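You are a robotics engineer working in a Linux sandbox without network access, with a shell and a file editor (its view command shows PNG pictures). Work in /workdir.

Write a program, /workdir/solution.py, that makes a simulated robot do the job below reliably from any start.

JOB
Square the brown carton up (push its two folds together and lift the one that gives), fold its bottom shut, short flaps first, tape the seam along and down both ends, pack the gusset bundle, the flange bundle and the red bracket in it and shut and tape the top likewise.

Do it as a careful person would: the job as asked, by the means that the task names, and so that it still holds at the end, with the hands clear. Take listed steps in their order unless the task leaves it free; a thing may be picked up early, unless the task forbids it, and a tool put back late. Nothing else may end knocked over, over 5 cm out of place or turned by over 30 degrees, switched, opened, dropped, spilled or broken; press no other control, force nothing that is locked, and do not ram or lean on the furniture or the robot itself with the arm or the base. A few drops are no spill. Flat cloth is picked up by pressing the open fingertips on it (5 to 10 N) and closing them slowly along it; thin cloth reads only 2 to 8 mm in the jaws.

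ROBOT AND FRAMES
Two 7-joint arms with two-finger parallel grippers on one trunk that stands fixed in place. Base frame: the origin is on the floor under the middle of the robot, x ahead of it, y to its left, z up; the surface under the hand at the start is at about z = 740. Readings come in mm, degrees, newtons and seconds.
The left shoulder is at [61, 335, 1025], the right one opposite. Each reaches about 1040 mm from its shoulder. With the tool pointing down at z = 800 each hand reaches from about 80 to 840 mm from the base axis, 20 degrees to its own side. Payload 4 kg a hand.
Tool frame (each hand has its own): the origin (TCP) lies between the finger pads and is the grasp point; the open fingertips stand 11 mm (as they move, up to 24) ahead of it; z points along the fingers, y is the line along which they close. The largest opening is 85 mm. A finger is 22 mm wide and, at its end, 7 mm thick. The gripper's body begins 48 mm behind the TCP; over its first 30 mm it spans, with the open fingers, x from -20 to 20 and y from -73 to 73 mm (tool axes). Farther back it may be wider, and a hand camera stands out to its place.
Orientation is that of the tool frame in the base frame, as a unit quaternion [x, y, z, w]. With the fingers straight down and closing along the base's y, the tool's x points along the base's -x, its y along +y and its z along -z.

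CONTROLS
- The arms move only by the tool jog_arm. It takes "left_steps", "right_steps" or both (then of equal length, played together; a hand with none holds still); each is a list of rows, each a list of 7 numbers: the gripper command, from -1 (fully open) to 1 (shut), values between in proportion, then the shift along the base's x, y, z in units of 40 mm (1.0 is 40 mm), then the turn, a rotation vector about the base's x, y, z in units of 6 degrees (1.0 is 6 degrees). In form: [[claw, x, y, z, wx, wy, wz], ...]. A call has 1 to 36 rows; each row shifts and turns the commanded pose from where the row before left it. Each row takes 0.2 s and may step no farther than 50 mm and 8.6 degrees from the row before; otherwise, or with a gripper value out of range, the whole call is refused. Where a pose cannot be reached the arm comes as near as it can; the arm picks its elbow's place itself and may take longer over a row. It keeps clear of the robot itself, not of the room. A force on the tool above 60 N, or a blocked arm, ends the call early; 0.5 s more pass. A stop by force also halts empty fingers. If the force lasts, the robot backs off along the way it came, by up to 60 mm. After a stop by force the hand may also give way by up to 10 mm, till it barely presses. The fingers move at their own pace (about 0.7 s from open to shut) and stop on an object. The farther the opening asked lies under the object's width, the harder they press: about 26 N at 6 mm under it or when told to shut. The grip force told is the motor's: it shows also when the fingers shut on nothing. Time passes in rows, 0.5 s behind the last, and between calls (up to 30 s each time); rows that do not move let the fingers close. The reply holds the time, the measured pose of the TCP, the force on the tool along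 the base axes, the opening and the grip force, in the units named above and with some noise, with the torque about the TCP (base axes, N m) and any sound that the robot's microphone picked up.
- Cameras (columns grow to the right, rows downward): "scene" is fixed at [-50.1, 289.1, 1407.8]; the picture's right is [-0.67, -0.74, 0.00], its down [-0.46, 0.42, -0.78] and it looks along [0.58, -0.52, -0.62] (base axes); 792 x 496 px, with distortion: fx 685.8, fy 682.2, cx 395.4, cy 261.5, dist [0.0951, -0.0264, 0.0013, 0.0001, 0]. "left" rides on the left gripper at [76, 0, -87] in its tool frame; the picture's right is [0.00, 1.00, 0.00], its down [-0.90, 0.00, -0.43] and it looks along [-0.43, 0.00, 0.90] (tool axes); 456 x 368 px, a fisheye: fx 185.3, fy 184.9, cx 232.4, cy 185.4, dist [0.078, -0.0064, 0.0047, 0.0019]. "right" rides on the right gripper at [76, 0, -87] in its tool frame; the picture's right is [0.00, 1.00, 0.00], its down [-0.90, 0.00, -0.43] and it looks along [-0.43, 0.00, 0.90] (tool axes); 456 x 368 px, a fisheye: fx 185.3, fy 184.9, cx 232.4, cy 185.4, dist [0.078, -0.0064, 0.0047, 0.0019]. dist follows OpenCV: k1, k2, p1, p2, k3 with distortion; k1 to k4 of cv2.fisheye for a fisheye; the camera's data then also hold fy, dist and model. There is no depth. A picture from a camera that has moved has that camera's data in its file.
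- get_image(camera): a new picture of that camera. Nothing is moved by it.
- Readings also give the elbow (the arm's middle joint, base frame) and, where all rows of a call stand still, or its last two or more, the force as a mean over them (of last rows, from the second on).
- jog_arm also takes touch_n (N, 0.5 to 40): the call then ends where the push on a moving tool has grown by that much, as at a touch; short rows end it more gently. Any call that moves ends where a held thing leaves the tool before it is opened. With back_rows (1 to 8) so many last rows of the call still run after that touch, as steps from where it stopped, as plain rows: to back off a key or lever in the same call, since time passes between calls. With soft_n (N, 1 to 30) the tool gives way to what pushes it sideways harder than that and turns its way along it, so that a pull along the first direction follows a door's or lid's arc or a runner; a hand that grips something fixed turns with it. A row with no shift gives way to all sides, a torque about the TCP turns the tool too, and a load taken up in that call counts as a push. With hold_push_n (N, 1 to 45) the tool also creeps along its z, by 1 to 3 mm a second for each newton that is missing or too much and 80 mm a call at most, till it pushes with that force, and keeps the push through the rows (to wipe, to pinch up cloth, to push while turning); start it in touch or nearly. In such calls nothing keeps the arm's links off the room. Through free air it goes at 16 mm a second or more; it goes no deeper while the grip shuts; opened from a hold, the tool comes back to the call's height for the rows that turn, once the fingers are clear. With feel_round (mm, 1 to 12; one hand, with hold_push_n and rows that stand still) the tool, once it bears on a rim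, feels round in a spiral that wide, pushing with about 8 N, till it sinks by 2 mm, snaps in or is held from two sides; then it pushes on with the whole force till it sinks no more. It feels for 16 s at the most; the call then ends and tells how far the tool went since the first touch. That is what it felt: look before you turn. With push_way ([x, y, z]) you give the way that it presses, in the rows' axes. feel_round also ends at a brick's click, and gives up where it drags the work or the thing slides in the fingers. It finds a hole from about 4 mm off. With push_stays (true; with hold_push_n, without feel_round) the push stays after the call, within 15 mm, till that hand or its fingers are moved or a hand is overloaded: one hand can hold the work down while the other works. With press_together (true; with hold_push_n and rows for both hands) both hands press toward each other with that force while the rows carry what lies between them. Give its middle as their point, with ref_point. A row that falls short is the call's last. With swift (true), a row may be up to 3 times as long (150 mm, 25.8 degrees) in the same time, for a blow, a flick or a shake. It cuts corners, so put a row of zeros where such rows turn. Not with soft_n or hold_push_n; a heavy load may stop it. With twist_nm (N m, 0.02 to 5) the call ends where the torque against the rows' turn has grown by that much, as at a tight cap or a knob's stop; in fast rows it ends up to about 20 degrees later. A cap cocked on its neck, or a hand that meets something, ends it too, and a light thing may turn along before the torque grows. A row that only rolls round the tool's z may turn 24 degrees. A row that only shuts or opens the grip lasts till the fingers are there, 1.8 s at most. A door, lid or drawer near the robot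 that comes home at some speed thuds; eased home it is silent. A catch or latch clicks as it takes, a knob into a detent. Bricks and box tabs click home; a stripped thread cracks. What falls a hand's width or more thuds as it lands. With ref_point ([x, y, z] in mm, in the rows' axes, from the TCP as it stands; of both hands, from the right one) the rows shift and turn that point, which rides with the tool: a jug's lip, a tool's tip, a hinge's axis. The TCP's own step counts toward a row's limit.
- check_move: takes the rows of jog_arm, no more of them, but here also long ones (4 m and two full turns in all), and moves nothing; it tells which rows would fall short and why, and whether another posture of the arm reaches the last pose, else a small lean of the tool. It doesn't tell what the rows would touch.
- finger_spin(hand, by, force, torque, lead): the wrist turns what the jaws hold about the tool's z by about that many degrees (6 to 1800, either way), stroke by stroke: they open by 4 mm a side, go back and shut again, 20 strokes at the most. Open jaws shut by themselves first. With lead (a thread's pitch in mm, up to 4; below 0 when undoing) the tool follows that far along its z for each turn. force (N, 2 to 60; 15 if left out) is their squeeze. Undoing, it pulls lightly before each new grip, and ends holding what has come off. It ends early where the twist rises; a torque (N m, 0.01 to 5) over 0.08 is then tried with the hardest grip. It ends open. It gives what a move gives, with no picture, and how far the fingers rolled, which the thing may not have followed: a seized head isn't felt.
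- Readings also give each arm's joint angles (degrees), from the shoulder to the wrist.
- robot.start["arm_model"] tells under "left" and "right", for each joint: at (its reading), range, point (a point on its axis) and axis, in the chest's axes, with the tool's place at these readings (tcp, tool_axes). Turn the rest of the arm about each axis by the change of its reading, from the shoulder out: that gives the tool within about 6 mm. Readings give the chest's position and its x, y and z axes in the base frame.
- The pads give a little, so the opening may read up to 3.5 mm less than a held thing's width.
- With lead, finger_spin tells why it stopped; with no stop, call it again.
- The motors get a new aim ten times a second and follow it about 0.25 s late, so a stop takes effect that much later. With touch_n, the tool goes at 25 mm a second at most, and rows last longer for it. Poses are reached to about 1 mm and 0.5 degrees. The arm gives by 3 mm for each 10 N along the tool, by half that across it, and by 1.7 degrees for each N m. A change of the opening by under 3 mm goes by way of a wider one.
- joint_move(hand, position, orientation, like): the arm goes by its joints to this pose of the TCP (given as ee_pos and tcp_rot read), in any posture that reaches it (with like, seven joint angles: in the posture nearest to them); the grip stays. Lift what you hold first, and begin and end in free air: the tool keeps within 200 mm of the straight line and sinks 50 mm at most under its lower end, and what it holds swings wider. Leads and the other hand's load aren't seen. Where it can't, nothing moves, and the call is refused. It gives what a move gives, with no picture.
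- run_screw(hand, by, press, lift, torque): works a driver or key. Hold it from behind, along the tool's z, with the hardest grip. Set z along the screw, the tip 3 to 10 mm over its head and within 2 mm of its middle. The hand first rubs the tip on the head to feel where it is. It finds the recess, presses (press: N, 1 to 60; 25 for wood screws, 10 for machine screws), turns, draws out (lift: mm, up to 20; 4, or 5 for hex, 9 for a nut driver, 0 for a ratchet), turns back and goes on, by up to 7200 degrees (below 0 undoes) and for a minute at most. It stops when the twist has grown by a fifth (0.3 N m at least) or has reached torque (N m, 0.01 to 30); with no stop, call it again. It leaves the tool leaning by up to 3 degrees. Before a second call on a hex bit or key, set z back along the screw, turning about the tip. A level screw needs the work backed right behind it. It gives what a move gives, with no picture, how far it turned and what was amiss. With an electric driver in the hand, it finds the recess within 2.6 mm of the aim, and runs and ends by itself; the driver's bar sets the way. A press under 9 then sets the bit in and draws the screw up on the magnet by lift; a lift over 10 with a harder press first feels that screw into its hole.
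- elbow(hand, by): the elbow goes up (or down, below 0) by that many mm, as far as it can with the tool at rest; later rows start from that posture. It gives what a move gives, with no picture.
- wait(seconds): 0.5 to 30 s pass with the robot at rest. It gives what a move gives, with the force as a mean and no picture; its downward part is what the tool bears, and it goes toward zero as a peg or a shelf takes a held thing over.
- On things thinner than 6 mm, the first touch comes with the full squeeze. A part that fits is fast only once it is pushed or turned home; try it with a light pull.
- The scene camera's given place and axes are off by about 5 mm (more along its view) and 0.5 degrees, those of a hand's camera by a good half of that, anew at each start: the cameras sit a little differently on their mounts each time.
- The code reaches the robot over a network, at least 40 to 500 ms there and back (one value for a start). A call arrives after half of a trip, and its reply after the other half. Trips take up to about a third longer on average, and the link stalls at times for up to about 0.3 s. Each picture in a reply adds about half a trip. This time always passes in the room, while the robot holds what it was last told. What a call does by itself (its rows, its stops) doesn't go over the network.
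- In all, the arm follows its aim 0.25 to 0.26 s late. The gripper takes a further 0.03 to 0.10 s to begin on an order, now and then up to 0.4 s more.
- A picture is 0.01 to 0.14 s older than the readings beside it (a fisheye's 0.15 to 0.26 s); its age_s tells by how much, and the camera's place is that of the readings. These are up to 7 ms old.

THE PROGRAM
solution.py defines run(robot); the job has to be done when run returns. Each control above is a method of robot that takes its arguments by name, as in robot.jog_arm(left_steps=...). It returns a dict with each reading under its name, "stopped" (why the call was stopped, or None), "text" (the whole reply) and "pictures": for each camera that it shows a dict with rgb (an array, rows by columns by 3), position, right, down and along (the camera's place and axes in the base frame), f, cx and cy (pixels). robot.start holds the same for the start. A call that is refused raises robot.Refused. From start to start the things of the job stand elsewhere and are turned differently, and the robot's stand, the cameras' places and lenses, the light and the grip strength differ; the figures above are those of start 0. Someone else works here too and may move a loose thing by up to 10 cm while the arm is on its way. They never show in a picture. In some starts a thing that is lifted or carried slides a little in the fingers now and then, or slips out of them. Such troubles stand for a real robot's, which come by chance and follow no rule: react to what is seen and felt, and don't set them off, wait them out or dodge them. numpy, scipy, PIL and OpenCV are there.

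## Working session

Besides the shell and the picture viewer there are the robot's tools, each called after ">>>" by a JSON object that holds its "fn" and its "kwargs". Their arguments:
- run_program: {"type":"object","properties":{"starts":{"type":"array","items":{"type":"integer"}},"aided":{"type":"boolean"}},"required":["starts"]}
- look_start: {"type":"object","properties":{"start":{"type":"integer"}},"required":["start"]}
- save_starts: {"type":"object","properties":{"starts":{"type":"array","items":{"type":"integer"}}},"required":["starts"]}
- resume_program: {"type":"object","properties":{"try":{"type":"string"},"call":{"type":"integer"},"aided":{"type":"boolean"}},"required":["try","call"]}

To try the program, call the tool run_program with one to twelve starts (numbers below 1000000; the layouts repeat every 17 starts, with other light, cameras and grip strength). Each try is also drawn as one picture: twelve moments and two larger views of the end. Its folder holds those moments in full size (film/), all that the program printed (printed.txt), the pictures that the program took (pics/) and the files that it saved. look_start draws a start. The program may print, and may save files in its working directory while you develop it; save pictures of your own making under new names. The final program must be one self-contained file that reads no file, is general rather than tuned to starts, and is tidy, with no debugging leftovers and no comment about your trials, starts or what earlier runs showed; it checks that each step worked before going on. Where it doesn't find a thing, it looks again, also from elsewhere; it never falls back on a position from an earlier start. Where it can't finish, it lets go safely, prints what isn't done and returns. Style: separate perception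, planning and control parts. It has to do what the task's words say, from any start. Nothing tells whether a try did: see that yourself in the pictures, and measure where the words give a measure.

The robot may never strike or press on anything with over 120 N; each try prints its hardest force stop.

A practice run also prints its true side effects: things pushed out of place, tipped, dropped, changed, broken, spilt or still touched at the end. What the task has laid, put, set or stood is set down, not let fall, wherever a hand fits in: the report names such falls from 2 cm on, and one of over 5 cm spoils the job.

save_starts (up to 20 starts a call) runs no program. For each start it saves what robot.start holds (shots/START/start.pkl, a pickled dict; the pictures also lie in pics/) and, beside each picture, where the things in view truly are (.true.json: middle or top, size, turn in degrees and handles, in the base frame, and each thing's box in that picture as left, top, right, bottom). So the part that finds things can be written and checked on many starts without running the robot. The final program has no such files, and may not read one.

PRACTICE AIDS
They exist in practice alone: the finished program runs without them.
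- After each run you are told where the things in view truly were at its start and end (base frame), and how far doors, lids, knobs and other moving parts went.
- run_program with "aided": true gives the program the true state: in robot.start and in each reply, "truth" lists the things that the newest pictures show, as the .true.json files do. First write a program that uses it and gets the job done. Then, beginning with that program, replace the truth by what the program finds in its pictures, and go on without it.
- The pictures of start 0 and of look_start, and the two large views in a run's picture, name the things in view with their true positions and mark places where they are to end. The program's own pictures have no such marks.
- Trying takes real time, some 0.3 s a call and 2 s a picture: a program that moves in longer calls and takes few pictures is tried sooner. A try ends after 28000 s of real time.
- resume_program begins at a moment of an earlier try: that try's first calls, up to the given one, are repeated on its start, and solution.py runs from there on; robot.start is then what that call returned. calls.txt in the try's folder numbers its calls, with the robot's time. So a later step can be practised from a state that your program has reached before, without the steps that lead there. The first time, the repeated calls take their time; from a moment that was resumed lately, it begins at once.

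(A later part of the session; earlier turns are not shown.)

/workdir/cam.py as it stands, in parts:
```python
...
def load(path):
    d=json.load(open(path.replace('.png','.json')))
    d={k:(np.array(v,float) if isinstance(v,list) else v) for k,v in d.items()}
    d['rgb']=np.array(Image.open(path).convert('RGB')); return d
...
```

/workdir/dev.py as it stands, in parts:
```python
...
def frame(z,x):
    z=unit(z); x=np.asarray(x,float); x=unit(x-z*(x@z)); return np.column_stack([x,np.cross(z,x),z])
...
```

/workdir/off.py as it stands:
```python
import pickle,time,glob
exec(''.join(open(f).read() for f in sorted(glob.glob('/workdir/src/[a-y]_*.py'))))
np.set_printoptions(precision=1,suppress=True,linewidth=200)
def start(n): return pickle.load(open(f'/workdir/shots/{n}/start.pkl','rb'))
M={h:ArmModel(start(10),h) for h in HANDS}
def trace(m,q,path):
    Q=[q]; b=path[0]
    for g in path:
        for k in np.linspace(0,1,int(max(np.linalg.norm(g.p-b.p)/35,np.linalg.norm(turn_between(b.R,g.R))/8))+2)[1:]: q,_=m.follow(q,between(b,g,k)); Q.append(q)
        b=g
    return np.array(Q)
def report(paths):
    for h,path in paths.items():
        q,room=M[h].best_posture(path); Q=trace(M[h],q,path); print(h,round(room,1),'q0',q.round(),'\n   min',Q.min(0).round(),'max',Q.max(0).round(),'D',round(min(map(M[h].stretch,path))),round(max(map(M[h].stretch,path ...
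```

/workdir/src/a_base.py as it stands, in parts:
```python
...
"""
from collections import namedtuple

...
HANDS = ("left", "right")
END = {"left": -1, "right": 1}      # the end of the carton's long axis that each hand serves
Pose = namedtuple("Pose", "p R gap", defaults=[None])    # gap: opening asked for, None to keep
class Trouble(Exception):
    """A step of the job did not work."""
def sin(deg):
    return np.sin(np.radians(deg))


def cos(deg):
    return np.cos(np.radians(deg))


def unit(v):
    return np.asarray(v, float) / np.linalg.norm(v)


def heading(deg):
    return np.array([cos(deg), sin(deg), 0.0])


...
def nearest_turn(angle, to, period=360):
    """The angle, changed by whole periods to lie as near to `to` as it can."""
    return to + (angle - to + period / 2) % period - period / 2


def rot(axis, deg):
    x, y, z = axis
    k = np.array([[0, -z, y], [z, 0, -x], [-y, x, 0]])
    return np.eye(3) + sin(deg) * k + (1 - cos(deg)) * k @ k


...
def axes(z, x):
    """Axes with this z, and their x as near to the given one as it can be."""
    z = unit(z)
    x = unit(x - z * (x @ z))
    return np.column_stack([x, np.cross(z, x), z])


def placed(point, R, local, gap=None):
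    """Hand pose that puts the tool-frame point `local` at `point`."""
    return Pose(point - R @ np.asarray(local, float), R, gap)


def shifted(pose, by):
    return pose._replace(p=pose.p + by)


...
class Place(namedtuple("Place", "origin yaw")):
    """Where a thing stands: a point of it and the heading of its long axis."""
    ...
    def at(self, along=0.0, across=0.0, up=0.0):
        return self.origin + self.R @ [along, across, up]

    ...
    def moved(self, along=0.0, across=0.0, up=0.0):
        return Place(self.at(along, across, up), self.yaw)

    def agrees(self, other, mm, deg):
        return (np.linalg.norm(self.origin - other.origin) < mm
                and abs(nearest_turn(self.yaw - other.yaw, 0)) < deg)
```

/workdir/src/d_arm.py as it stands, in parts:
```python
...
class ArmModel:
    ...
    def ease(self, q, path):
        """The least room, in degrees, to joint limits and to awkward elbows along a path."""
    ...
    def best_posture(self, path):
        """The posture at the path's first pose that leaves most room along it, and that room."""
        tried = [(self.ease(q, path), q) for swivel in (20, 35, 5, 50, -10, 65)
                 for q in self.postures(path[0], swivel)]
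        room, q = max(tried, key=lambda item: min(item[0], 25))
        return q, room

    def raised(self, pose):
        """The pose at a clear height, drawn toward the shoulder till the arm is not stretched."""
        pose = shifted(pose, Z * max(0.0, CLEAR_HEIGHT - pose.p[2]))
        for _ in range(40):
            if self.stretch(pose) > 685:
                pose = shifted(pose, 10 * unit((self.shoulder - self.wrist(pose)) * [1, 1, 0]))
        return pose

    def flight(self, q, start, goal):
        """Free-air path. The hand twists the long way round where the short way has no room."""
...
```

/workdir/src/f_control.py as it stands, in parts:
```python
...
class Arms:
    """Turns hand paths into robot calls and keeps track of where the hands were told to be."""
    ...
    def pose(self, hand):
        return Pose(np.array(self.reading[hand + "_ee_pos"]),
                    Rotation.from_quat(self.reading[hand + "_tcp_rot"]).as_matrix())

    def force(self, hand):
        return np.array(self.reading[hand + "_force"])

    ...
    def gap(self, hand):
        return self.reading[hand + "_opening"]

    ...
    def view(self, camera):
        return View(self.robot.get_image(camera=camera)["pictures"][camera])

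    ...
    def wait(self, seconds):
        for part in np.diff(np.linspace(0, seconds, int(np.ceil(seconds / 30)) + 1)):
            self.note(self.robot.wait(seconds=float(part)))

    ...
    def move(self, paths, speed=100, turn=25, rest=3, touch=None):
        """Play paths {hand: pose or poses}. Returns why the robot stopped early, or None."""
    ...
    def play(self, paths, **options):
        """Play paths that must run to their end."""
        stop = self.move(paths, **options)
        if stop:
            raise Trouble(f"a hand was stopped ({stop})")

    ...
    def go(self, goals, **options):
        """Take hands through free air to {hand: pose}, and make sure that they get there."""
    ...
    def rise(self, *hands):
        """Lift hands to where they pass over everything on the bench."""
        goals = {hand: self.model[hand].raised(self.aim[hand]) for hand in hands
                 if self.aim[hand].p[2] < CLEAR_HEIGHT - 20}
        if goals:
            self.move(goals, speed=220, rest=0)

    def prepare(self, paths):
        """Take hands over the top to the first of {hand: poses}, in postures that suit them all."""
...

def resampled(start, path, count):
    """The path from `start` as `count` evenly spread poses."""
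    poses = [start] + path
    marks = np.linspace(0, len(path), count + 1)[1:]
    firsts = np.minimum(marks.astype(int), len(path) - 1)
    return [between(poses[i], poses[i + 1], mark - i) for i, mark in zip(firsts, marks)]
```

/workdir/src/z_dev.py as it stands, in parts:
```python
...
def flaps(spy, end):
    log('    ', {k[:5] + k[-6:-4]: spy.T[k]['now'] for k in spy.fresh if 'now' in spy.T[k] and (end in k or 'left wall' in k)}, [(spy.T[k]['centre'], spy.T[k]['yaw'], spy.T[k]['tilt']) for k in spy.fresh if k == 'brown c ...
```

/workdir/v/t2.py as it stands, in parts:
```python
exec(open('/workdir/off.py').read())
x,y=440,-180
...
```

```bash
cd /workdir; cat > src/b_dims.py <<'EOF'
# =============================================================================================
# Dimensions
# =============================================================================================
BENCH = 740.0
CLEAR_HEIGHT = 1050.0       # hands at this height pass over everything on the bench
FINGER_HALF = 11.0          # half the width of a finger
FULL_GAP = 85.0
CAMERA_OUT = 76.0           # a hand's camera stands this far out along the tool's x

# The carton, between the middles of its boards. Its long axis points to the right hand's end.
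# While it lies on a wall, its Place is on the bench under that wall's middle; once it stands,
# its Place is the middle of its body.
LENGTH, WIDTH, BOARD, FLAP = 220.0, 150.0, 4.0, 76.0
HALF_LENGTH, HALF_WIDTH = 114.0, 79.0               # to the outer faces
SHORT_HINGE, LONG_HINGE, TOP, FLOOR = 44.0, 48.0, 50.0, -42.0   # heights over the middle
ON_FLAPS, UPRIGHT = BENCH + LONG_HINGE + FLAP, BENCH + TOP      # heights of the middle

# lying: on a wall, else standing; shear: angle between neighbouring walls;
# short, long: how far the upper flaps are folded in.
Shape = namedtuple("Shape", "lying shear short long", defaults=[90.0, 0.0, 0.0])
FLAT, OPEN = Shape(True, 2.0), Shape(False)

# Where both arms reach well: to fold, pack and turn over, and to run the gun along the seam.
FOLDING_SPOT = Place(np.array([440.0, -195.0, 0.0]), -90.0)
TAPING_SPOT = Place(np.array([412.0, -215.0, 0.0]), -148.0)

# The tape gun in its own frame: x along the handle to the roller, z up while it lies.
GUN_HEIGHT = 29.0
ROLLER, ROLLER_RADIUS = np.array([141.5, -50.5, 0.0]), 12.0
GUN_TIP = np.array([152.0, -50.0, -GUN_HEIGHT])
HANDLE_Y = -17.5

# grip_along, grip_up: where the fingertips take it; slot: its place along the carton.
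Good = namedtuple("Good", "name grip_along grip_up slot symmetric")
GOODS = (Good("gusset bundle", -25.0, 5.0, 56.0, False),
         Good("flange bundle", 0.0, 5.0, -52.0, True),
         Good("red bracket", 0.0, 12.0, 2.0, True))
TRAY_TOP = BENCH + 5


EOF
cat > src/e_paths.py <<'EOF'
# =============================================================================================
# Planning: hand poses
# =============================================================================================
CLAMP_GAP, FOLD_GAP = 55.0, 30.0


def both_hands(pose_of, *args, **options):
    return {hand: pose_of(hand, *args, **options) for hand in HANDS}


def in_turn(steps):
    """[{hand: pose}, ...] as {hand: [poses]}."""
    return {hand: [step[hand] for step in steps] for hand in steps[0]}


def lifted(step, by):
    return {hand: shifted(pose, Z * by) for hand, pose in step.items()}


def looking(model, target):
    """The hand's camera straight over a point of the bench."""
    way = unit((target - model.shoulder) * [1, 1, 0])
    over = np.array([target[0], target[1], CLEAR_HEIGHT]) - CAMERA_OUT * way
    return model.raised(Pose(over, axes(-Z, way), FULL_GAP))


def parked(hand):
    return Pose(np.array([400.0, -195.0 - END[hand] * 340, CLEAR_HEIGHT]), axes(-Z, X), FULL_GAP)


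def leaning(hand, carton, lean):
    """Fingers down, camera toward this hand's end of the carton, wrist leant that way."""
    outward = END[hand] * carton.along
    return axes(-outward * sin(lean) - Z * cos(lean), outward)


# ---- squaring
def folds(carton, shear):
    """The carton's left fold on the bench, and the right fold that rises."""
    return (carton.at(-LENGTH / 2, 0, 5),
            carton.at(LENGTH / 2 + WIDTH * cos(shear), 0, 5 + WIDTH * sin(shear)))


def on_folds(carton, shear, push_left, push_right):
    """Fingertips against the two folds, leaning out of the way of the walls as these rise."""
    low, high = folds(carton, shear)
    lean_left = np.interp(shear, [20, 75, 90, 115, 130], [0, 20, 30, 40, 50])
    lean_right = np.interp(shear, [20, 60, 130], [0, 25, 50])
    low = low + carton.along * push_left + Z * (22 * sin(lean_left) - 3.5)
    return {"left": placed(low, leaning("left", carton, lean_left),
                           [-FINGER_HALF, 0, 23], FOLD_GAP),
            "right": placed(high + push_right * unit(low - high),
                            leaning("right", carton, -lean_right),
                            [-FINGER_HALF, 0, 14], FOLD_GAP)}


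def squaring(carton, shear):
    """Steps that raise the right fold to well past square, as the card springs back.

    The carton is slid into the room that it frees, away from what lies beside its left fold.
    """
    steps = []
    for angle in (6, 10, 20, 30, 45, 60, 75, 90, 100, 115, 130):
        if angle > shear:
            slide = 0.9 * WIDTH * max(0.0, cos(shear) - max(cos(angle), 0.0))
            steps.append(on_folds(carton.moved(slide), angle,
                                  np.interp(angle, [6, 10, 20, 30], [18, 12, 8, 3]),
                                  np.interp(angle, [6, 10, 20, 30], [13, 9, 5, 0])))
    return steps, carton.moved(slide + 22)


# ---- carrying the carton between both hands
def clamp_from_side(hand, carton, half, roll, tilt):
    """Open fingertips on an end wall, `half` from the carton's middle, the hand behind them.

    At roll 0 the camera hangs below the hand; at 90 it faces the robot. Tilt takes the wrist
    away from the camera's side.
    """
    outward = END[hand] * carton.along
    back = rot(-carton.along, roll) @ Z
    edge = FINGER_HALF * np.sign(tilt)
    R = axes(-outward * cos(tilt) - back * sin(tilt), -back)
    return placed(carton.origin + outward * half + back * edge, R, [-edge, 0, 21], CLAMP_GAP)


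def clamp_from_above(hand, carton, half, up):
    """Open fingers flat against an end wall, pointing down."""
    return placed(carton.at(END[hand] * half, 0, up), leaning(hand, carton, 8),
                  [-FINGER_HALF, 0, 21], CLAMP_GAP)


def at_height(place, z):
    return Place(np.array([place.origin[0], place.origin[1], z]), place.yaw)


def on_the_way(start, goal, k):
    return Place(start.origin + k * (goal.origin - start.origin),
                 start.yaw + k * nearest_turn(goal.yaw - start.yaw, 0))


def standing_up(carton, shear):
    """Stages (place, roll, tilt) that take the lying carton onto its top flaps."""
    middle = carton.moved(WIDTH / 2 * cos(shear), 0, WIDTH / 2 * sin(shear) - 6)
    high = at_height(FOLDING_SPOT, 900)
    return ([(middle, 0, 45), (middle.moved(up=35), 0, 40)]
            + [(on_the_way(middle.moved(up=35), high, k), 0, 40 - 20 * k) for k in (0.5, 1)]
            + [(high, roll, max(1, 20 - roll / 3)) for roll in range(15, 91, 15)]
            + [(at_height(high, ON_FLAPS + 8), 90, 1), (at_height(high, ON_FLAPS - 2), 90, 1)])


def turning_over(carton):
    """Stages (place, roll, tilt) that take the carton from its top flaps onto its bottom."""
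    high = at_height(FOLDING_SPOT, ON_FLAPS + 65)
    return ([(carton, 20, 35), (carton.moved(up=65), 20, 35)]
            + [(high, 20, tilt) for tilt in (25, 15, 5, 0)]
            + [(high, 20 - roll, 0) for roll in range(15, 181, 15)]
            + [(high, -160, tilt) for tilt in (-5, -15, -25, -35)]
            + [(at_height(high, UPRIGHT + up), -160, -35) for up in (8, -1)])


# ---- flaps
def on_short_flap(hand, carton, angle, off=0.0):
    """Shut fingertips on the outer face of this hand's short flap, folded in by `angle`."""
    outward = END[hand] * carton.along
    R = leaning(hand, carton, np.interp(angle, [130, 160], [25, 8]))
    normal = outward * cos(angle) + Z * sin(angle)
    point = (carton.at(END[hand] * (HALF_LENGTH - 2), 0, SHORT_HINGE)
             + 53 * (Z * cos(angle) - outward * sin(angle)) + normal * (2 + off))
    return placed(point, R, [-FINGER_HALF * np.sign(normal @ R[:, 0]), 0, 24], 0)


def on_long_flap(hand, carton, angle, off=0.0):
    """Shut fingertips on a long flap: the left hand has the near one, the right the far one."""
    outward, R = END[hand] * carton.across, leaning(hand, carton, 45)
    normal = outward * cos(angle) + Z * sin(angle)
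    point = (carton.at(0, END[hand] * (HALF_WIDTH - 2), LONG_HINGE)
             + 58 * (Z * cos(angle) - outward * sin(angle)) + normal * (2 + off))
    return placed(point, R, [FINGER_HALF, -7 * np.sign(outward @ R[:, 1]), 24], 0)


def holding_down(carton, along, up, across=0.0):
    """Open left hand with a fingertip on each long flap, `up` over the shut carton's top."""
    way = heading(carton.yaw + 45)
    R = axes(way * sin(50) - Z * cos(50), Z)
    return placed(carton.at(along, across, TOP + up), R, [-FINGER_HALF, 0, 21], FULL_GAP)


# ---- the tape gun. A hold is the hand's pose in the gun's frame.
def gun_hold(slant, along, up):
    R = axes([sin(slant), 0, -cos(slant)], np.array([cos(slant), 0, sin(slant)]))
    return Pose(np.array([along, HANDLE_Y, up]), R)


def hand_on_gun(gun, hold, gap=None):
    return Pose(gun.p + gun.R @ hold.p, gun.R @ hold.R, gap)


def gun_on_tip(place, pitch):
    """The gun at its place on the bench, its handle raised by `pitch` about its tip."""
    return placed(place.at(*GUN_TIP), place.R @ rot(Y, pitch), GUN_TIP)


def gun_rolling(carton, point, pitch):
    """The gun with its roller at a point in the carton's frame; its handle leads at `pitch`."""
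    x = -(carton.along * cos(pitch) + Z * sin(pitch))
    return placed(carton.at(*point), axes(carton.across, x), ROLLER)


def roller_give(hand, roller, force):
    """How far a force on the roller moves it, by the give of the arm that holds the gun."""
    lever = roller - hand.p
    return (hand.R @ ([0.15, 0.15, 0.3] * (force @ hand.R))
            + np.radians(1.7e-3) * np.cross(np.cross(lever, force), lever))


# (roller in the carton's frame, pitch) between the gun's place and the two ends of the seam
WAY_TO_SEAM = (([0, 180, 125], 45), ([-150, 70, 115], 55), ([-150, 0, 75], 70),
               ([-146, 0, -10], 88))
WAY_FROM_SEAM = (([152, 0, -5], 45), ([165, 0, 90], 40), ([100, 170, 125], 45))


# ---- goods
def on_good(good, place, up=0.0, gap=None):
    return Pose(place.at(good.grip_along, 0, good.grip_up + 22.5 + up), axes(-Z, place.along), gap)


def in_slot(good, carton, side, up=0.0):
    """The hand that holds a good `up` over its slot, its camera on that side of the carton.

    It leans away from the nearer end wall and, higher up, keeps to the carton's middle.
    """
    R = rot(carton.across, -good.slot / 3) @ axes(-Z, side * carton.across)
    along = good.slot * np.interp(up, [22, 95, 200], [1, 0.5, 0.3])
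    return Pose(carton.at(along, -20 * side, FLOOR + good.grip_up + 22.5 + up), R)


EOF
sed -i '/^FULL_GAP = 85.0$/d' src/f_control.py
cat > /tmp/o1.py <<'EOF'
exec(open('/workdir/off.py').read())
import json
def room(paths):
    return {h:round(M[h].best_posture([M[h].raised(p[0])]+p)[1]) for h,p in paths.items()}
def clamp(st): return in_turn([both_hands(clamp_from_side,p,105,r,t) for p,r,t in st])
for y in (-160,-195):
    FOLDING_SPOT=Place(np.array([440.,y,0]),-90.)
    print('y',y)
    for z in (ON_FLAPS,UPRIGHT):
        c=at_height(FOLDING_SPOT,z)
        print(' short',room(in_turn([both_hands(on_short_flap,c,a) for a in (0,30,60,90,120,145,160)])),' long',room(in_turn([both_hands(on_long_flap,c,a) for a in (0,30,60,96)])),
         'slide',room(in_turn([both_hands(clamp_from_above,c,135,110)]+[both_hands(clamp_from_above,on_the_way(c,at_height(TAPING_SPOT,z),k),111,15) for k in (0,.3,.6,1)])))
    print(' over',room(clamp(turning_over(at_height(FOLDING_SPOT,ON_FLAPS)))))
    print(' pack',[[room({'left':[in_slot(g,c,s,u) for u in (200,95,0)]})['left'] for s in (1,-1)] for g in GOODS])
for x,y,a in ((365,-205,-97),(493,-79,-66),(533,-166,-83),(366,-110,-75),(396,-166,-109),(462,-197,-69),(424,-170,-66),(500,-226,-112)):
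    c=Place(np.array([x,y,740.]),a); st,c2=squaring(c,2)
    print(x,y,a,room(in_turn([on_folds(c,2,-10,-10)]+st)),room(clamp(standing_up(c2,81))))
hold=gun_hold(48,-56,2.5)
for z in (ON_FLAPS,UPRIGHT):
    c=at_height(TAPING_SPOT,z)
    seam=[([-126,0,-12],88),([-126,0,50],88),([-110,0,60],88),([-45,0,60],88),([20,0,60],75),([60,0,60],55),([95,0,60],36),([126,0,50],20),([122,0,-7],20),([120,0,-7],55)]
    P=[hand_on_gun(gun_rolling(c,p,a),hold) for p,a in [*WAY_TO_SEAM,*seam,*WAY_FROM_SEAM]]
    report({'right':P,'left':[holding_down(c,60,80),holding_down(c,60,-18),holding_down(c,60,30),holding_down(c,60,60,-130),holding_down(c,0,30),holding_down(c,0,-20)]})
EOF
python3 /tmp/o1.py
```

```text
y -160
 short {'left': 21, 'right': 29}  long {'left': 28, 'right': 30} slide {'left': 16, 'right': 10}
 short {'left': 19, 'right': 27}  long {'left': 28, 'right': 30} slide {'left': 22, 'right': 0}
 over {'left': 9, 'right': 17}
 pack [[30, 28], [6, -5], [24, 22]]
y -195
 short {'left': 21, 'right': 28}  long {'left': 25, 'right': 30} slide {'left': 16, 'right': 10}
 short {'left': 19, 'right': 27}  long {'left': 25, 'right': 30} slide {'left': 21, 'right': 0}
 over {'left': 9, 'right': 16}
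 pack [[30, 25], [-34, -34], [20, 9]]
365 -205 -97 {'left': 17, 'right': 11} {'left': 16, 'right': 23}
493 -79 -66 {'left': 15, 'right': 18} {'left': 15, 'right': 8}
533 -166 -83 {'left': 17, 'right': 17} {'left': 16, 'right': 10}
366 -110 -75 {'left': 14, 'right': 12} {'left': 11, 'right': 22}
396 -166 -109 {'left': 23, 'right': 9} {'left': 23, 'right': 24}
462 -197 -69 {'left': 11, 'right': 14} {'left': 10, 'right': 1}
424 -170 -66 {'left': 11, 'right': 14} {'left': 12, 'right': 0}
500 -226 -112 {'left': 23, 'right': 11} {'left': 23, 'right': 28}
right 11.4 q0 [-85.  45. -74.  79. -15.  95. -27.] 
   min [-136.   19.  -80.   49.  -28.   75.  -82.] max [-16.  62. -49. 129.  -1. 106.  24.] D 330 666
left 30.5 q0 [ 23.  37. -33.  89. -39.  35.  85.] 
   min [  3.  29. -49.  89. -50.  23.  85.] max [ 23.  49. -33. 114. -38.  36. 102.] D 407 531
right 20.1 q0 [-85.  49. -71.  87. -11.  87. -21.] 
   min [-128.   27.  -73.   60.  -22.   62.  -76.] max [-17.  72. -46. 132.   9.  96.  25.] D 314 634
left 26.1 q0 [ 25.  42. -30.  94. -50.  29. 101.] 
   min [  3.  41. -51.  92. -63.  15. 101.] max [ 25.  56. -30. 119. -49.  31. 123.] D 382 516
```

```bash
cd /workdir; python3 - <<'EOF'
import re
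p='/workdir/src/e_paths.py'; s=open(p).read()
s=s.replace('''    """Open fingers flat against an end wall, pointing down."""
    return placed(carton.at(END[hand] * half, 0, up), leaning(hand, carton, 8),
                  [-FINGER_HALF, 0, 21], CLAMP_GAP)''','''    """Open fingers flat against an end wall, pointing down."""
    R = rot(carton.along, -10 * END[hand]) @ leaning(hand, carton, 6)
    return placed(carton.at(END[hand] * half, 0, up), R, [-FINGER_HALF, 0, 21], CLAMP_GAP)''')
s=s.replace('''    R = rot(carton.across, -good.slot / 3) @ axes(-Z, side * carton.across)
    along = good.slot * np.interp(up, [22, 95, 200], [1, 0.5, 0.3])
''','''    lean = good.slot / 3 * np.interp(up, [95, 200], [1, 0])
    R = rot(carton.across, -lean) @ axes(-Z, side * carton.across)
    along = good.slot * np.interp(up, [22, 95, 200], [1, 0.5, 0])
''')
open(p,'w').write(s)
EOF
cat > /tmp/o1.py <<'EOF'
exec(open('/workdir/off.py').read())
def room(paths):
    return {h:round(M[h].best_posture([M[h].raised(p[0])]+p)[1]) for h,p in paths.items()}
def clamp(st): return in_turn([both_hands(clamp_from_side,p,105,r,t) for p,r,t in st])
for z in (ON_FLAPS,UPRIGHT):
    c=at_height(FOLDING_SPOT,z); t=at_height(TAPING_SPOT,z)
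    for a,b in ((c,t),(t,c)):
        print('slide',room(in_turn([both_hands(clamp_from_above,a,135,110)]+[both_hands(clamp_from_above,on_the_way(a,b,k),111,20) for k in (0,.3,.6,1)]+[both_hands(clamp_from_above,b,135,20),both_hands(clamp_from_above,b,135,110)])))
print(' pack',[[room({'left':[in_slot(g,c,s,u) for u in (200,95,0)]})['left'] for s in (1,-1)] for g in GOODS])
for x,y,a in ((462,-197,-69),(424,-170,-66),(533,-166,-83)):
    c=Place(np.array([x,y,740.]),a); st,c2=squaring(c,2)
    report(clamp(standing_up(c2,81)))
    report(clamp(standing_up(c2.moved(-60),81)))
report(clamp(turning_over(at_height(FOLDING_SPOT,ON_FLAPS))))
print(M['left'].low,M['left'].high)
EOF
python3 /tmp/o1.py
```

```text
slide {'left': 15, 'right': 5}
slide {'left': 16, 'right': 6}
slide {'left': 15, 'right': 5}
slide {'left': 16, 'right': 6}
 pack [[20, 9], [11, 0], [19, 8]]
left 14.4 q0 [  43.   49.   -6.   97. -121.   14.  -39.] 
   min [   7.   44.   -8.   97. -127.   14.  -92.] max [ 46.  69.   3. 117. -95.  84. -18.] D 396 499
right 8.7 q0 [-41.  74. -37.  43.   2. 100. -50.] 
   min [ -65.   63.  -48.   36.  -41.   67. -118.] max [-41.  76. -23. 100.   2. 108. -50.] D 472 695
left 14.0 q0 [  54.   45.   14.  109. -123.   30.  -42.] 
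   min [  15.   42.    3.  109. -127.   30.  -94.] max [ 54.  69.  18. 119. -99.  93. -20.] D 389 444
right 21.5 q0 [-42.  69. -38.  60.   1.  88. -53.] 
   min [ -65.   63.  -47.   55.  -41.   67. -118.] max [-42.  74. -23. 100.   1.  95. -51.] D 472 649
left 11.9 q0 [  59.   45.   14.  107. -130.   26.  -41.] 
   min [  16.   42.    4.  107. -135.   26.  -94.] max [  60.   69.   20.  120. -100.   95.  -20.] D 384 451
right 15.5 q0 [-42.  70. -38.  55.   3.  93. -50.] 
   min [ -65.   63.  -47.   49.  -41.   67. -118.] max [-42.  74. -22. 100.   3. 101. -50.] D 472 665
left 10.5 q0 [  57.   42.   15.  118. -137.   32.  -31.] 
   min [  14.   39.    2.  111. -140.   32.  -94.] max [ 58.  69.  17. 125. -99.  93. -20.] D 360 429
right 26.6 q0 [-43.  66. -39.  69.   1.  83. -53.] 
   min [ -65.   63.  -47.   64.  -41.   67. -118.] max [-43.  74. -22. 100.   1.  90. -51.] D 472 619
left 23.2 q0 [ 31.  54.  -7.  83. -70.  29. -71.] 
   min [ -8.  50. -30.  83. -95.  28. -90.] max [ 31.  75.  -7. 116. -70.  63. -15.] D 396 556
right 25.7 q0 [-48.  69. -38.  59.  -2.  84. -59.] 
   min [ -66.   64.  -49.   55.  -40.   67. -119.] max [-48.  75. -24. 100.  -2.  90. -53.] D 472 649
left 23.0 q0 [ 26.  51.  -7.  92. -77.  31. -60.] 
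   min [ -5.  48. -26.  92. -95.  31. -90.] max [ 26.  73.  -7. 117. -77.  67. -15.] D 396 518
right 25.6 q0 [-46.  65. -39.  70.  -4.  75. -61.] 
   min [ -66.   63.  -49.   67.  -40.   67. -119.] max [-46.  75. -24. 100.  -4.  87. -53.] D 472 611
left 9.5 q0 [ 13.  47.  -7. 102. -72.  56. -61.] 
   min [  -0.   39.  -18.  101. -101.   56.  -71.] max [ 20.  61.   4. 115. -68.  83. 156.] D 403 477
right 16.9 q0 [-33.  50.  -6.  93. -35.  82. -53.] 
   min [-71.  43. -59.  91. -48.  65. -58.] max [-33.  82.  -6.  97.   1.  95. 103.] D 491 514
[-175. -126. -175.    2. -175. -117. -175.] [175. 126. 175. 145. 175. 117. 175.]
```

```bash
cd /workdir; python3 - <<'EOF'
p='/workdir/src/e_paths.py'; s=open(p).read()
old=s[s.index("# (roller in the carton's frame, pitch) between"):s.index("# ---- goods")]
new='''# The roller's middle in the carton's frame, the gun's pitch, and the force on the roller.
Roll = namedtuple("Roll", "point pitch push")


def in_air(along, across, up, pitch):
    return Roll(np.array([along, across, up], float), pitch, np.zeros(3))


def on_carton(along, up, facing, pitch, force):
    """The roller on a point of the carton whose face looks up, tipped by `facing` along it."""
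    normal = np.array([sin(facing), 0.0, cos(facing)])
    return Roll(np.array([along, 0.0, up]) + ROLLER_RADIUS * normal, pitch, force * normal)


TO_SEAM = [in_air(0, 180, 125, 45), in_air(-150, 70, 115, 55), in_air(-150, 0, 75, 70),
           in_air(-146, 0, -12, 88)]
UP_FIRST_END = ([on_carton(-HALF_LENGTH, up, -90, 88, 5.8) for up in (-12, 15, 44)]
                + [on_carton(-HALF_LENGTH, TOP, facing, 88, 6.2) for facing in (-60, -30)]
                + [on_carton(along, TOP, 0, 88, 8) for along in (-108, -80, -45)])
ALONG_SEAM = [on_carton(along, TOP, 0, pitch, 7.5)
              for along, pitch in ((-10, 82), (20, 75), (45, 63), (70, 50), (95, 36))]
# Pressing into the second edge would pry the gun in the jaws, so the roller passes it free.
ROUND_EDGE = [on_carton(110, TOP, 0, 27, 6), in_air(121, 0, 63, 24), in_air(128, 0, 56, 21),
              in_air(130, 0, 48, 20), in_air(130, 0, 40, 20)]
DOWN_SECOND_END = [on_carton(HALF_LENGTH, up, 90, 20, 5.6) for up in (40, 24, 8, -7)]
CUTTING = [on_carton(HALF_LENGTH, -7, 90, pitch, 5) for pitch in (33, 40, *range(44, 63, 3))]
FROM_SEAM = [in_air(152, 0, -5, 45), in_air(165, 0, 90, 40), in_air(100, 170, 125, 45)]


def hand_for_roll(carton, roll, hold):
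    """The hand's aim for a roll, deeper by what the arm gives under its push."""
    hand = hand_on_gun(gun_rolling(carton, roll.point, roll.pitch), hold)
    return shifted(hand, -roller_give(hand, carton.at(*roll.point), carton.R @ roll.push))


'''
s=s.replace(old,new); open(p,'w').write(s)

p='/workdir/src/f_control.py'; s=open(p).read()
s=s.replace('''def resampled(start''','''class Roller:
    """Runs the roller of the held gun over the carton, and corrects its push by what is felt."""

    def __init__(self, arms, carton, hold, roll):
        self.arms, self.carton, self.hold, self.roll = arms, carton, hold, roll
        self.weight = arms.force("right")

    def glide(self, *rolls):
        path = []
        for goal in rolls:
            count = int(abs(goal.pitch - self.roll.pitch) / 3) + 1
            path += [hand_for_roll(self.carton,
                                   Roll(*(a + k * (b - a) for a, b in zip(self.roll, goal))),
                                   self.hold) for k in np.linspace(0, 1, count + 1)[1:]]
            self.roll = goal
        self.arms.play({"right": path}, speed=40, turn=16, rest=5)

    def press(self, roll):
        """Roll on to here, and shift the carton's faces in the plan till the push is right."""
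        wanted, normal = np.linalg.norm(roll.push), self.carton.R @ unit(roll.push)
        for _ in range(9):
            self.glide(roll)
            excess = (self.arms.force("right") - self.weight) @ normal - wanted
            give = normal @ roller_give(self.arms.aim["right"], self.carton.at(*roll.point), normal)
            self.carton = Place(self.carton.origin + normal * np.clip(0.7 * give * excess, -4, 4),
                                self.carton.yaw)
            if -0.2 * wanted < excess < 0.4 * wanted:
                return
        raise Trouble("the roller does not bear on the carton")


def resampled(start''')
open(p,'w').write(s)
EOF
cat > src/g_steps.py <<'EOF'
# =============================================================================================
# The job
# =============================================================================================
OTHER = {"left": "right", "right": "left"}
GUN_SIDE, GOODS_SIDE = np.array([470.0, -550.0, BENCH]), np.array([500.0, 130.0, BENCH])
GRIP_SLANT, HELD = 20.0, gun_hold(48, -56, 2.5)     # the gun is taken so, and droops to this


class Job:
    """The steps of the job. Each looks first, and raises Trouble unless it sees that it worked."""

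    def __init__(self, robot):
        self.arms = Arms(robot)
        self.eyes = Eyes()
        self.carton, self.shape = Place(np.array([440.0, -160.0, BENCH]), -90.0), FLAT
        self.gun_place = self.hold = None

    def steps(self):
        return [("square the carton up", self.square),
                ("stand it bottom up", self.stand_up),
                *self.closing("bottom", 160),
                ("turn it over", self.turn_over),
                *[(f"pack the {good.name}", partial(self.pack, good)) for good in GOODS],
                *self.closing("top", 144)]

    def closing(self, end, short_angle):
        return [(f"fold the short {end} flaps", partial(self.fold_short, short_angle)),
                (f"fold the long {end} flaps", self.fold_long),
                (f"tape the {end}", self.tape)]

    # ---- looking
    def search(self, hand, around, find, name):
        """Look down at a point, then at points beside it, till find(views) gives something."""
        for aside in ([0, 0, 0], [-30, 110, 0], [-30, -110, 0], [90, 0, 0], [-110, 0, 0]):
            self.arms.prepare({OTHER[hand]: [parked(OTHER[hand])],
                               hand: [looking(self.arms.model[hand], around + aside)]})
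            found = find([self.arms.view(hand)])
            if found:
                return found
        raise Trouble(f"the {name} is not to be seen")

    def find_carton(self, *shapes):
        shapes = shapes or [self.shape]
        self.carton, self.shape = self.search(
            "right", self.carton.origin,
            lambda views: self.eyes.carton(views, self.carton, shapes), "carton")

    def carton_stayed(self, *hands):
        """Look at the carton from where the hands are, and follow it if it lies a little off."""
        found = self.eyes.carton([self.arms.view(hand) for hand in hands], self.carton,
                                 [self.shape])
        if found and found[0].agrees(self.carton, 15, 6):
            self.carton = found[0]
            return True
        return False

    def reach_carton(self, plan, spot=None):
        """Bring both hands to the first of the steps plan(), once the carton is seen to stay."""
        for _ in range(3):
            if spot:
                self.slide_to(spot)
            self.arms.prepare(in_turn(plan()))
            if self.carton_stayed(*HANDS):
                self.arms.go(plan()[0])
                return plan()[1:]
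            self.find_carton()
        raise Trouble("the carton is not where it was seen")

    # ---- handling the carton
    def descend(self, goals):
        """Move into a narrow place, ready to stop at anything that is in the way."""
        if self.arms.move(goals, touch=9):
            raise Trouble("something is in the way of the fingers")

    def check_clamp(self, carton):
        push = min(END[hand] * self.arms.force(hand) @ carton.along for hand in HANDS)
        if push < 4:
            raise Trouble("the carton is not between the hands")

    def carry(self, stages, spot=None):
        """Clamp the carton between the hands, take it through stages() and let go of it."""
        def clamps(stage, half):
            return both_hands(clamp_from_side, stage[0], half, *stage[1:])

        def plan():
            first, *others = stages()
            return [lifted(clamps(first, 150), 110), clamps(first, 135), clamps(first, 105),
                    *[clamps(stage, 105) for stage in others],
                    lifted(clamps(others[-1], 160), 170)]

        beside, clamp, *way, down, above = self.reach_carton(plan, spot)
        first, *_, last = stages()
        self.descend(beside)
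        self.arms.play(clamp, speed=30)
        self.check_clamp(first[0])
        self.arms.play(in_turn(way), turn=28)
        self.arms.play(down, speed=30)
        self.arms.move(clamps(last, 135), speed=40)
        self.arms.go(clamps(last, 140))
        self.arms.go(above)
        self.carton = last[0]

    def slide_to(self, spot):
        """Slide the standing carton to a spot, unless it is there."""
        goal = at_height(spot, self.carton.origin[2])
        if self.carton.agrees(goal, 20, 6):
            return

        def plan():
            way = [on_the_way(self.carton, goal, k) for k in np.linspace(0, 1, 7)]
            poses = [(way[0], 138, 115), (way[0], 130, 20), *[(place, 111, 20) for place in way],
                     (goal, 130, 20), (goal, 138, 115)]
            return [both_hands(clamp_from_above, *pose) for pose in poses]

        beside, clamp, *way, apart, above = self.reach_carton(plan)
        self.descend(beside)
        self.arms.play(clamp, speed=30)
        self.check_clamp(self.carton)
        self.arms.play(in_turn(way), speed=60, turn=20)
        self.arms.move(apart, speed=40)
        self.arms.go(apart)
        self.arms.go(above)
        self.carton = goal

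    def square(self):
        self.find_carton(self.shape, FLAT, Shape(True, 45), Shape(True, 80))
        if self.shape.shear > 68:
            return
        shear = self.shape.shear

        def plan():
            return [lifted(on_folds(self.carton, shear, -16, -16), 100),
                    on_folds(self.carton, shear, -9, -9), *squaring(self.carton, shear)[0]]

        beside, *raising = self.reach_carton(plan)
        self.descend(beside)
        self.arms.play(on_folds(self.carton, shear, *((18, 13) if shear < 10 else (5, 2))), speed=25)
        self.arms.play(in_turn(raising[:3]), speed=40, rest=2)
        self.arms.play(in_turn(raising[3:]), speed=60)
        self.carton = squaring(self.carton, shear)[1]
        self.arms.move({"right": shifted(raising[-1]["right"], 48 * Z + 15 * self.carton.along)},
                       speed=30)
        self.arms.move({"right": shifted(self.arms.aim["right"], 60 * Z),
                        "left": shifted(self.arms.aim["left"], 100 * Z - 30 * self.carton.along)})
        self.find_carton(Shape(True, 80), Shape(True, 45), FLAT)
        if self.shape.shear < 68:
            raise Trouble("the carton did not stay open")

    def stand_up(self):
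        self.carry(lambda: standing_up(self.carton, self.shape.shear))
        self.carton = at_height(self.carton, ON_FLAPS)
        self.find_carton(OPEN)

    def turn_over(self):
        self.carry(lambda: turning_over(self.carton), FOLDING_SPOT)
        self.carton = at_height(self.carton, UPRIGHT)
        self.find_carton(OPEN)

    # ---- flaps
    def fold(self, on_flap, start, angle, rest):
        """Fold two facing flaps past `rest`, hold them there to set the creases, and let go."""
        def steps(first, last):
            angles = np.linspace(first, last, int(abs(last - first) / 12) + 2)
            return [both_hands(on_flap, self.carton, a) for a in angles]

        def plan():
            beside = both_hands(on_flap, self.carton, start, 20)
            return [lifted(beside, 95), beside, *steps(start, angle)]

        beside, *folding = self.reach_carton(plan, FOLDING_SPOT)
        self.descend(beside)
        self.arms.play(in_turn(folding), speed=60)
        self.arms.wait(20)
        self.arms.move(in_turn(steps(angle, rest - 10)), speed=60)
        self.arms.move(lifted(self.arms.aim, 90), speed=150)

    def fold_short(self, angle):
        self.fold(on_short_flap, min(self.shape.short, 70), angle, 88)
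        self.find_carton(Shape(False, 90, 90), Shape(False, 90, 45), OPEN)
        if self.shape.short < 78:
            raise Trouble("the short flaps did not stay down")

    def fold_long(self):
        self.fold(on_long_flap, min(self.shape.long, 30), 96, 53)
        self.find_carton(self.shape._replace(long=53), self.shape._replace(long=15))
        if self.shape.long < 42:
            raise Trouble("the long flaps did not stay bent in")

    # ---- taping
    def tape(self):
        self.slide_to(TAPING_SPOT)
        try:
            self.take_gun()
            self.lay_tape()
        finally:
            if self.hold:
                self.put_gun_back()
        self.find_carton(self.shape._replace(long=90), self.shape)
        if self.shape.long < 80:
            raise Trouble("the flaps did not stay shut")

    def take_gun(self):
        arms, grip = self.arms, gun_hold(GRIP_SLANT, -48, 4)
        around = self.gun_place.origin if self.gun_place else GUN_SIDE
        for _ in range(3):
            place = self.search("right", around, self.eyes.gun, "tape gun")
            on_handle = hand_on_gun(gun_on_tip(place, 0), grip, 45)
            arms.prepare({"right": [shifted(on_handle, -110 * on_handle.R[:, 2]), on_handle,
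                                    shifted(on_handle, 250 * Z)]})
            seen = self.eyes.gun([arms.view("right")])
            if seen and seen.agrees(place, 15, 6):
                break
        else:
            raise Trouble("the tape gun is not where it was seen")
        on_handle = hand_on_gun(gun_on_tip(seen, 0), grip, 45)
        arms.go({"right": shifted(on_handle, -60 * on_handle.R[:, 2])})
        self.descend({"right": on_handle})
        self.gun_place, self.hold = seen, grip
        # In a light grip the gun droops as it is lifted, till its handle rests against the hand.
        arms.grip("right", 20)
        arms.play({"right": [hand_on_gun(gun_on_tip(seen, pitch), grip)._replace(R=on_handle.R)
                             for pitch in (10, 20, 30, 38)]}, speed=60)
        arms.grip("right", 0)
        arms.play({"right": shifted(arms.aim["right"], 120 * Z)})
        self.see_hold()

    def see_hold(self):
        self.hold = self.eyes.hold(self.arms.view("right"), self.arms.pose("right"), HELD)
        if not self.hold:
            raise Trouble("the tape gun is not in the hand")

    def put_gun_back(self):
        arms, hold, place = self.arms, self.hold, self.gun_place
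        pitch = np.degrees(np.arctan2(hold.R[0, 2], -hold.R[2, 2])) - GRIP_SLANT
        on_tip = hand_on_gun(gun_on_tip(place, pitch), hold)
        arms.go({"right": shifted(on_tip, 140 * Z)}, turn=30)
        arms.go({"right": shifted(on_tip, 15 * Z)})
        arms.move({"right": shifted(on_tip, -2 * Z)}, speed=30)
        arms.grip("right", 20)
        arms.move({"right": [hand_on_gun(gun_on_tip(place, k * pitch), hold)._replace(R=on_tip.R)
                             for k in (0.7, 0.4, 0.2, 0.05)]}, speed=50)
        arms.grip("right", 45)
        self.hold = None
        arms.move({"right": shifted(arms.aim["right"], -70 * on_tip.R[:, 2])})

    def hold_shut(self, along):
        """Press both long flaps down with the left hand; that also pins the carton."""
        up = -6
        for _ in range(6):
            self.arms.play({"left": holding_down(self.carton, along, up)}, speed=50)
            push = self.arms.force("left")[2]
            if push > 14:
                return
            up -= np.clip(17 - push, 2, 8)
        raise Trouble("the left hand does not find the carton's top")

    def leave_top(self, along):
        self.arms.move({"left": [holding_down(self.carton, along, 30),
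                                 holding_down(self.carton, along, 60, -130)]})

    def lay_tape(self):
        arms = self.arms
        arms.prepare({"left": [looking(arms.model["left"], self.carton.origin)]})
        if not self.carton_stayed("left"):
            raise Trouble("the carton is not where it was left")
        arms.prepare({"left": [holding_down(self.carton, 60, 70, -150),
                               holding_down(self.carton, 60, -20)]})
        way = [hand_for_roll(self.carton, roll, self.hold) for roll in TO_SEAM]
        arms.go({"right": way[0]}, turn=30)
        arms.play({"right": way[1:]}, speed=150, turn=30)
        self.see_hold()
        arms.go({"right": hand_for_roll(self.carton, TO_SEAM[-1], self.hold)})
        arms.go({"left": holding_down(self.carton, 60, 70)})
        self.hold_shut(60)
        arms.wait(1.5)

        roller = Roller(arms, self.carton, self.hold, TO_SEAM[-1])
        arms.heard = ""
        for roll in UP_FIRST_END:
            roller.press(roll)
        self.leave_top(60)
        for roll in ALONG_SEAM:
            roller.press(roll)
        arms.go({"left": holding_down(self.carton, 0, 30)})
        self.hold_shut(0)
        roller.glide(*ROUND_EDGE)
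        for roll in DOWN_SECOND_END:
            roller.press(roll)
        for roll in CUTTING:
            roller.press(roll)
            if "snap" in arms.heard:
                break
        roller.glide(FROM_SEAM[0])
        self.leave_top(0)
        arms.go({"left": parked("left")})
        arms.play({"right": [hand_for_roll(self.carton, roll, self.hold) for roll in FROM_SEAM[1:]]},
                  speed=150, turn=30)
        self.see_hold()
        if "rip" not in arms.heard or "snap" not in arms.heard:
            raise Trouble("the tape was not heard to run and to be cut")

    # ---- packing
    def pack(self, good):
        arms = self.arms
        self.slide_to(FOLDING_SPOT)
        side = self.take_good(good)
        arms.go({"left": in_slot(good, self.carton, side, 200)})
        if not self.carton_stayed("left"):
            raise Trouble("the carton is not where it was left")
        arms.go({"left": in_slot(good, self.carton, side, 200)})
        arms.play({"left": [in_slot(good, self.carton, side, up) for up in (95, 30)]}, speed=80)
        arms.move({"left": in_slot(good, self.carton, side, -8)}, speed=25, touch=5)
        arms.move({"left": shifted(arms.aim["left"], Z)._replace(gap=60)}, rest=4)
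        arms.move({"left": shifted(arms.aim["left"], -60 * arms.aim["left"].R[:, 2])}, speed=60)
        arms.go({"left": in_slot(good, self.carton, side, 200)})
        if not self.eyes.packed(good, [arms.view("left")], self.carton):
            raise Trouble(f"the {good.name} is not seen in the carton")

    def take_good(self, good):
        arms, find = self.arms, partial(self.eyes.good, good)
        for _ in range(3):
            place = self.search("left", GOODS_SIDE, find, good.name)
            place, side, path = way_to_pack(arms.model["left"], good, place, self.carton)
            arms.prepare({"left": path})
            seen = find([arms.view("left")], place)
            if seen and seen.agrees(place, 15, 8):
                break
        else:
            raise Trouble(f"the {good.name} is not where it was seen")
        arms.go({"left": on_good(good, seen, 45, 72)})
        self.descend({"left": on_good(good, seen)})
        arms.grip("left", 30, rest=5)
        arms.move({"left": on_good(good, seen, 220)}, speed=120)
        if arms.gap("left") < 36:
            raise Trouble(f"the {good.name} is not in the hand")
        return side

    def back_off(self):
        self.arms.rise(*HANDS)


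def run(robot):
    job = Job(robot)
    steps = job.steps()
    for index, (name, step) in enumerate(steps):
        for _ in range(3):
            try:
                step()
                break
            except Trouble as trouble:
                print(f"Trying to {name}: {trouble}.")
                job.back_off()
        else:
            print("Not done: " + ", ".join(name for name, _ in steps[index:]) + ".")
            return
    job.back_off()
    print("The carton is packed, shut and taped.")
EOF
cat >> src/e_paths.py <<'EOF'
def way_to_pack(model, good, place, carton):
    """Of the ways round to take a good and to set it in, the one that leaves the arm most room."""
    places = [place, Place(place.origin, place.yaw + 180)][:1 + good.symmetric]
    ways = []
    for place, side in product(places, (1, -1)):
        taking = [on_good(good, place, up, 72) for up in (100, 0, 220)]
        setting = [in_slot(good, carton, side, up) for up in (200, 95, 0)]
        q, room = model.best_posture(taking[::-1])
        room = min(room, model.ease(q, [taking[-1], *model.flight(q, taking[-1], setting[0]),
                                        *setting]))
        ways.append((min(room, 12) + side, place, side,
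                     [*taking, *model.flight(q, taking[-1], setting[0]), *setting]))
    return max(ways, key=lambda way: way[0])[1:]


EOF
sed -i 's/^from collections import namedtuple$/from collections import namedtuple\nfrom functools import partial\nfrom itertools import product/' src/a_base.py
cat > src/c_see.py <<'EOF'
# =============================================================================================
# Perception
# =============================================================================================
class View:
    def __init__(self, picture):
        self.picture = picture


class Eyes:
    pass


EOF
python3 - <<'EOF'
import json,glob
d=json.load(open('/workdir/shots/10/pics/000_scene.true.json'))
for t in (d if isinstance(d,list) else d['things']):
    if t['name'] in ('brown carton','brown carton inside','brown carton back wall','brown carton front top flap','red tape gun','gusset bundle'): print(t)
print(open('/workdir/shots/10/pics/000_left.json').read())
EOF
```

```text
{'name': 'brown carton', 'centre': [458.0, -94.0, 742.0], 'size': [220.0, 96.0, 4.0], 'yaw': -76.0, 'tilt': 0, 'foot_top_z': [740.0, 743.0], 'box': [323, 325, 436, 406]}
{'name': 'gusset bundle', 'centre': [661.0, 126.0, 754.0], 'size': [80.0, 50.0, 18.0], 'yaw': 86.0, 'tilt': 0, 'foot_top_z': [745.0, 763.0], 'box': [140, 321, 214, 363]}
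{'name': 'brown carton inside', 'top': [417.0, -104.0, 818.0], 'size': [208.0, 138.0], 'yaw': -76.0}
{'name': 'brown carton back wall', 'centre': [494.0, -240.0, 751.0], 'moves': 'turns', 'axis': [-0.97, -0.24, 0.0], 'pivot': [520.0, -347.0, 749.0], 'now': 178.0, 'shut_open': [90.0, 0.0], 'box': [375, 222, 490, 327]}
{'name': 'brown carton front top flap', 'centre': [542.0, -74.0, 742.0], 'handles': [[571.0, -67.0, 742.0]], 'moves': 'turns', 'axis': [0.24, -0.97, 0.0], 'pivot': [505.0, -83.0, 742.0], 'now': 0.0, 'shut_open': [90.0, 0.0], 'box': [278, 288, 376, 377]}
{'name': 'red tape gun', 'centre': [450.0, -487.0, 769.0], 'size': [307.0, 125.0, 58.0], 'yaw': 13.0, 'tilt': 0, 'foot_top_z': [740.0, 798.0], 'handles': [[363.0, -525.0, 769.0]], 'box': [472, 148, 639, 232]}
{"position": [414.7, 231.7, 1076.0], "right": [0.0005, 1.0, 0.0004], "down": [0.902, -0.0007, 0.4318], "along": [0.4318, 0.0001, -0.902], "f": 185.3, "cx": 232.4, "cy": 185.4, "fy": 184.9, "dist": [0.078, -0.0064, 0.0047, 0.0019], "model": "fisheye", "age_s": 0.222}
```

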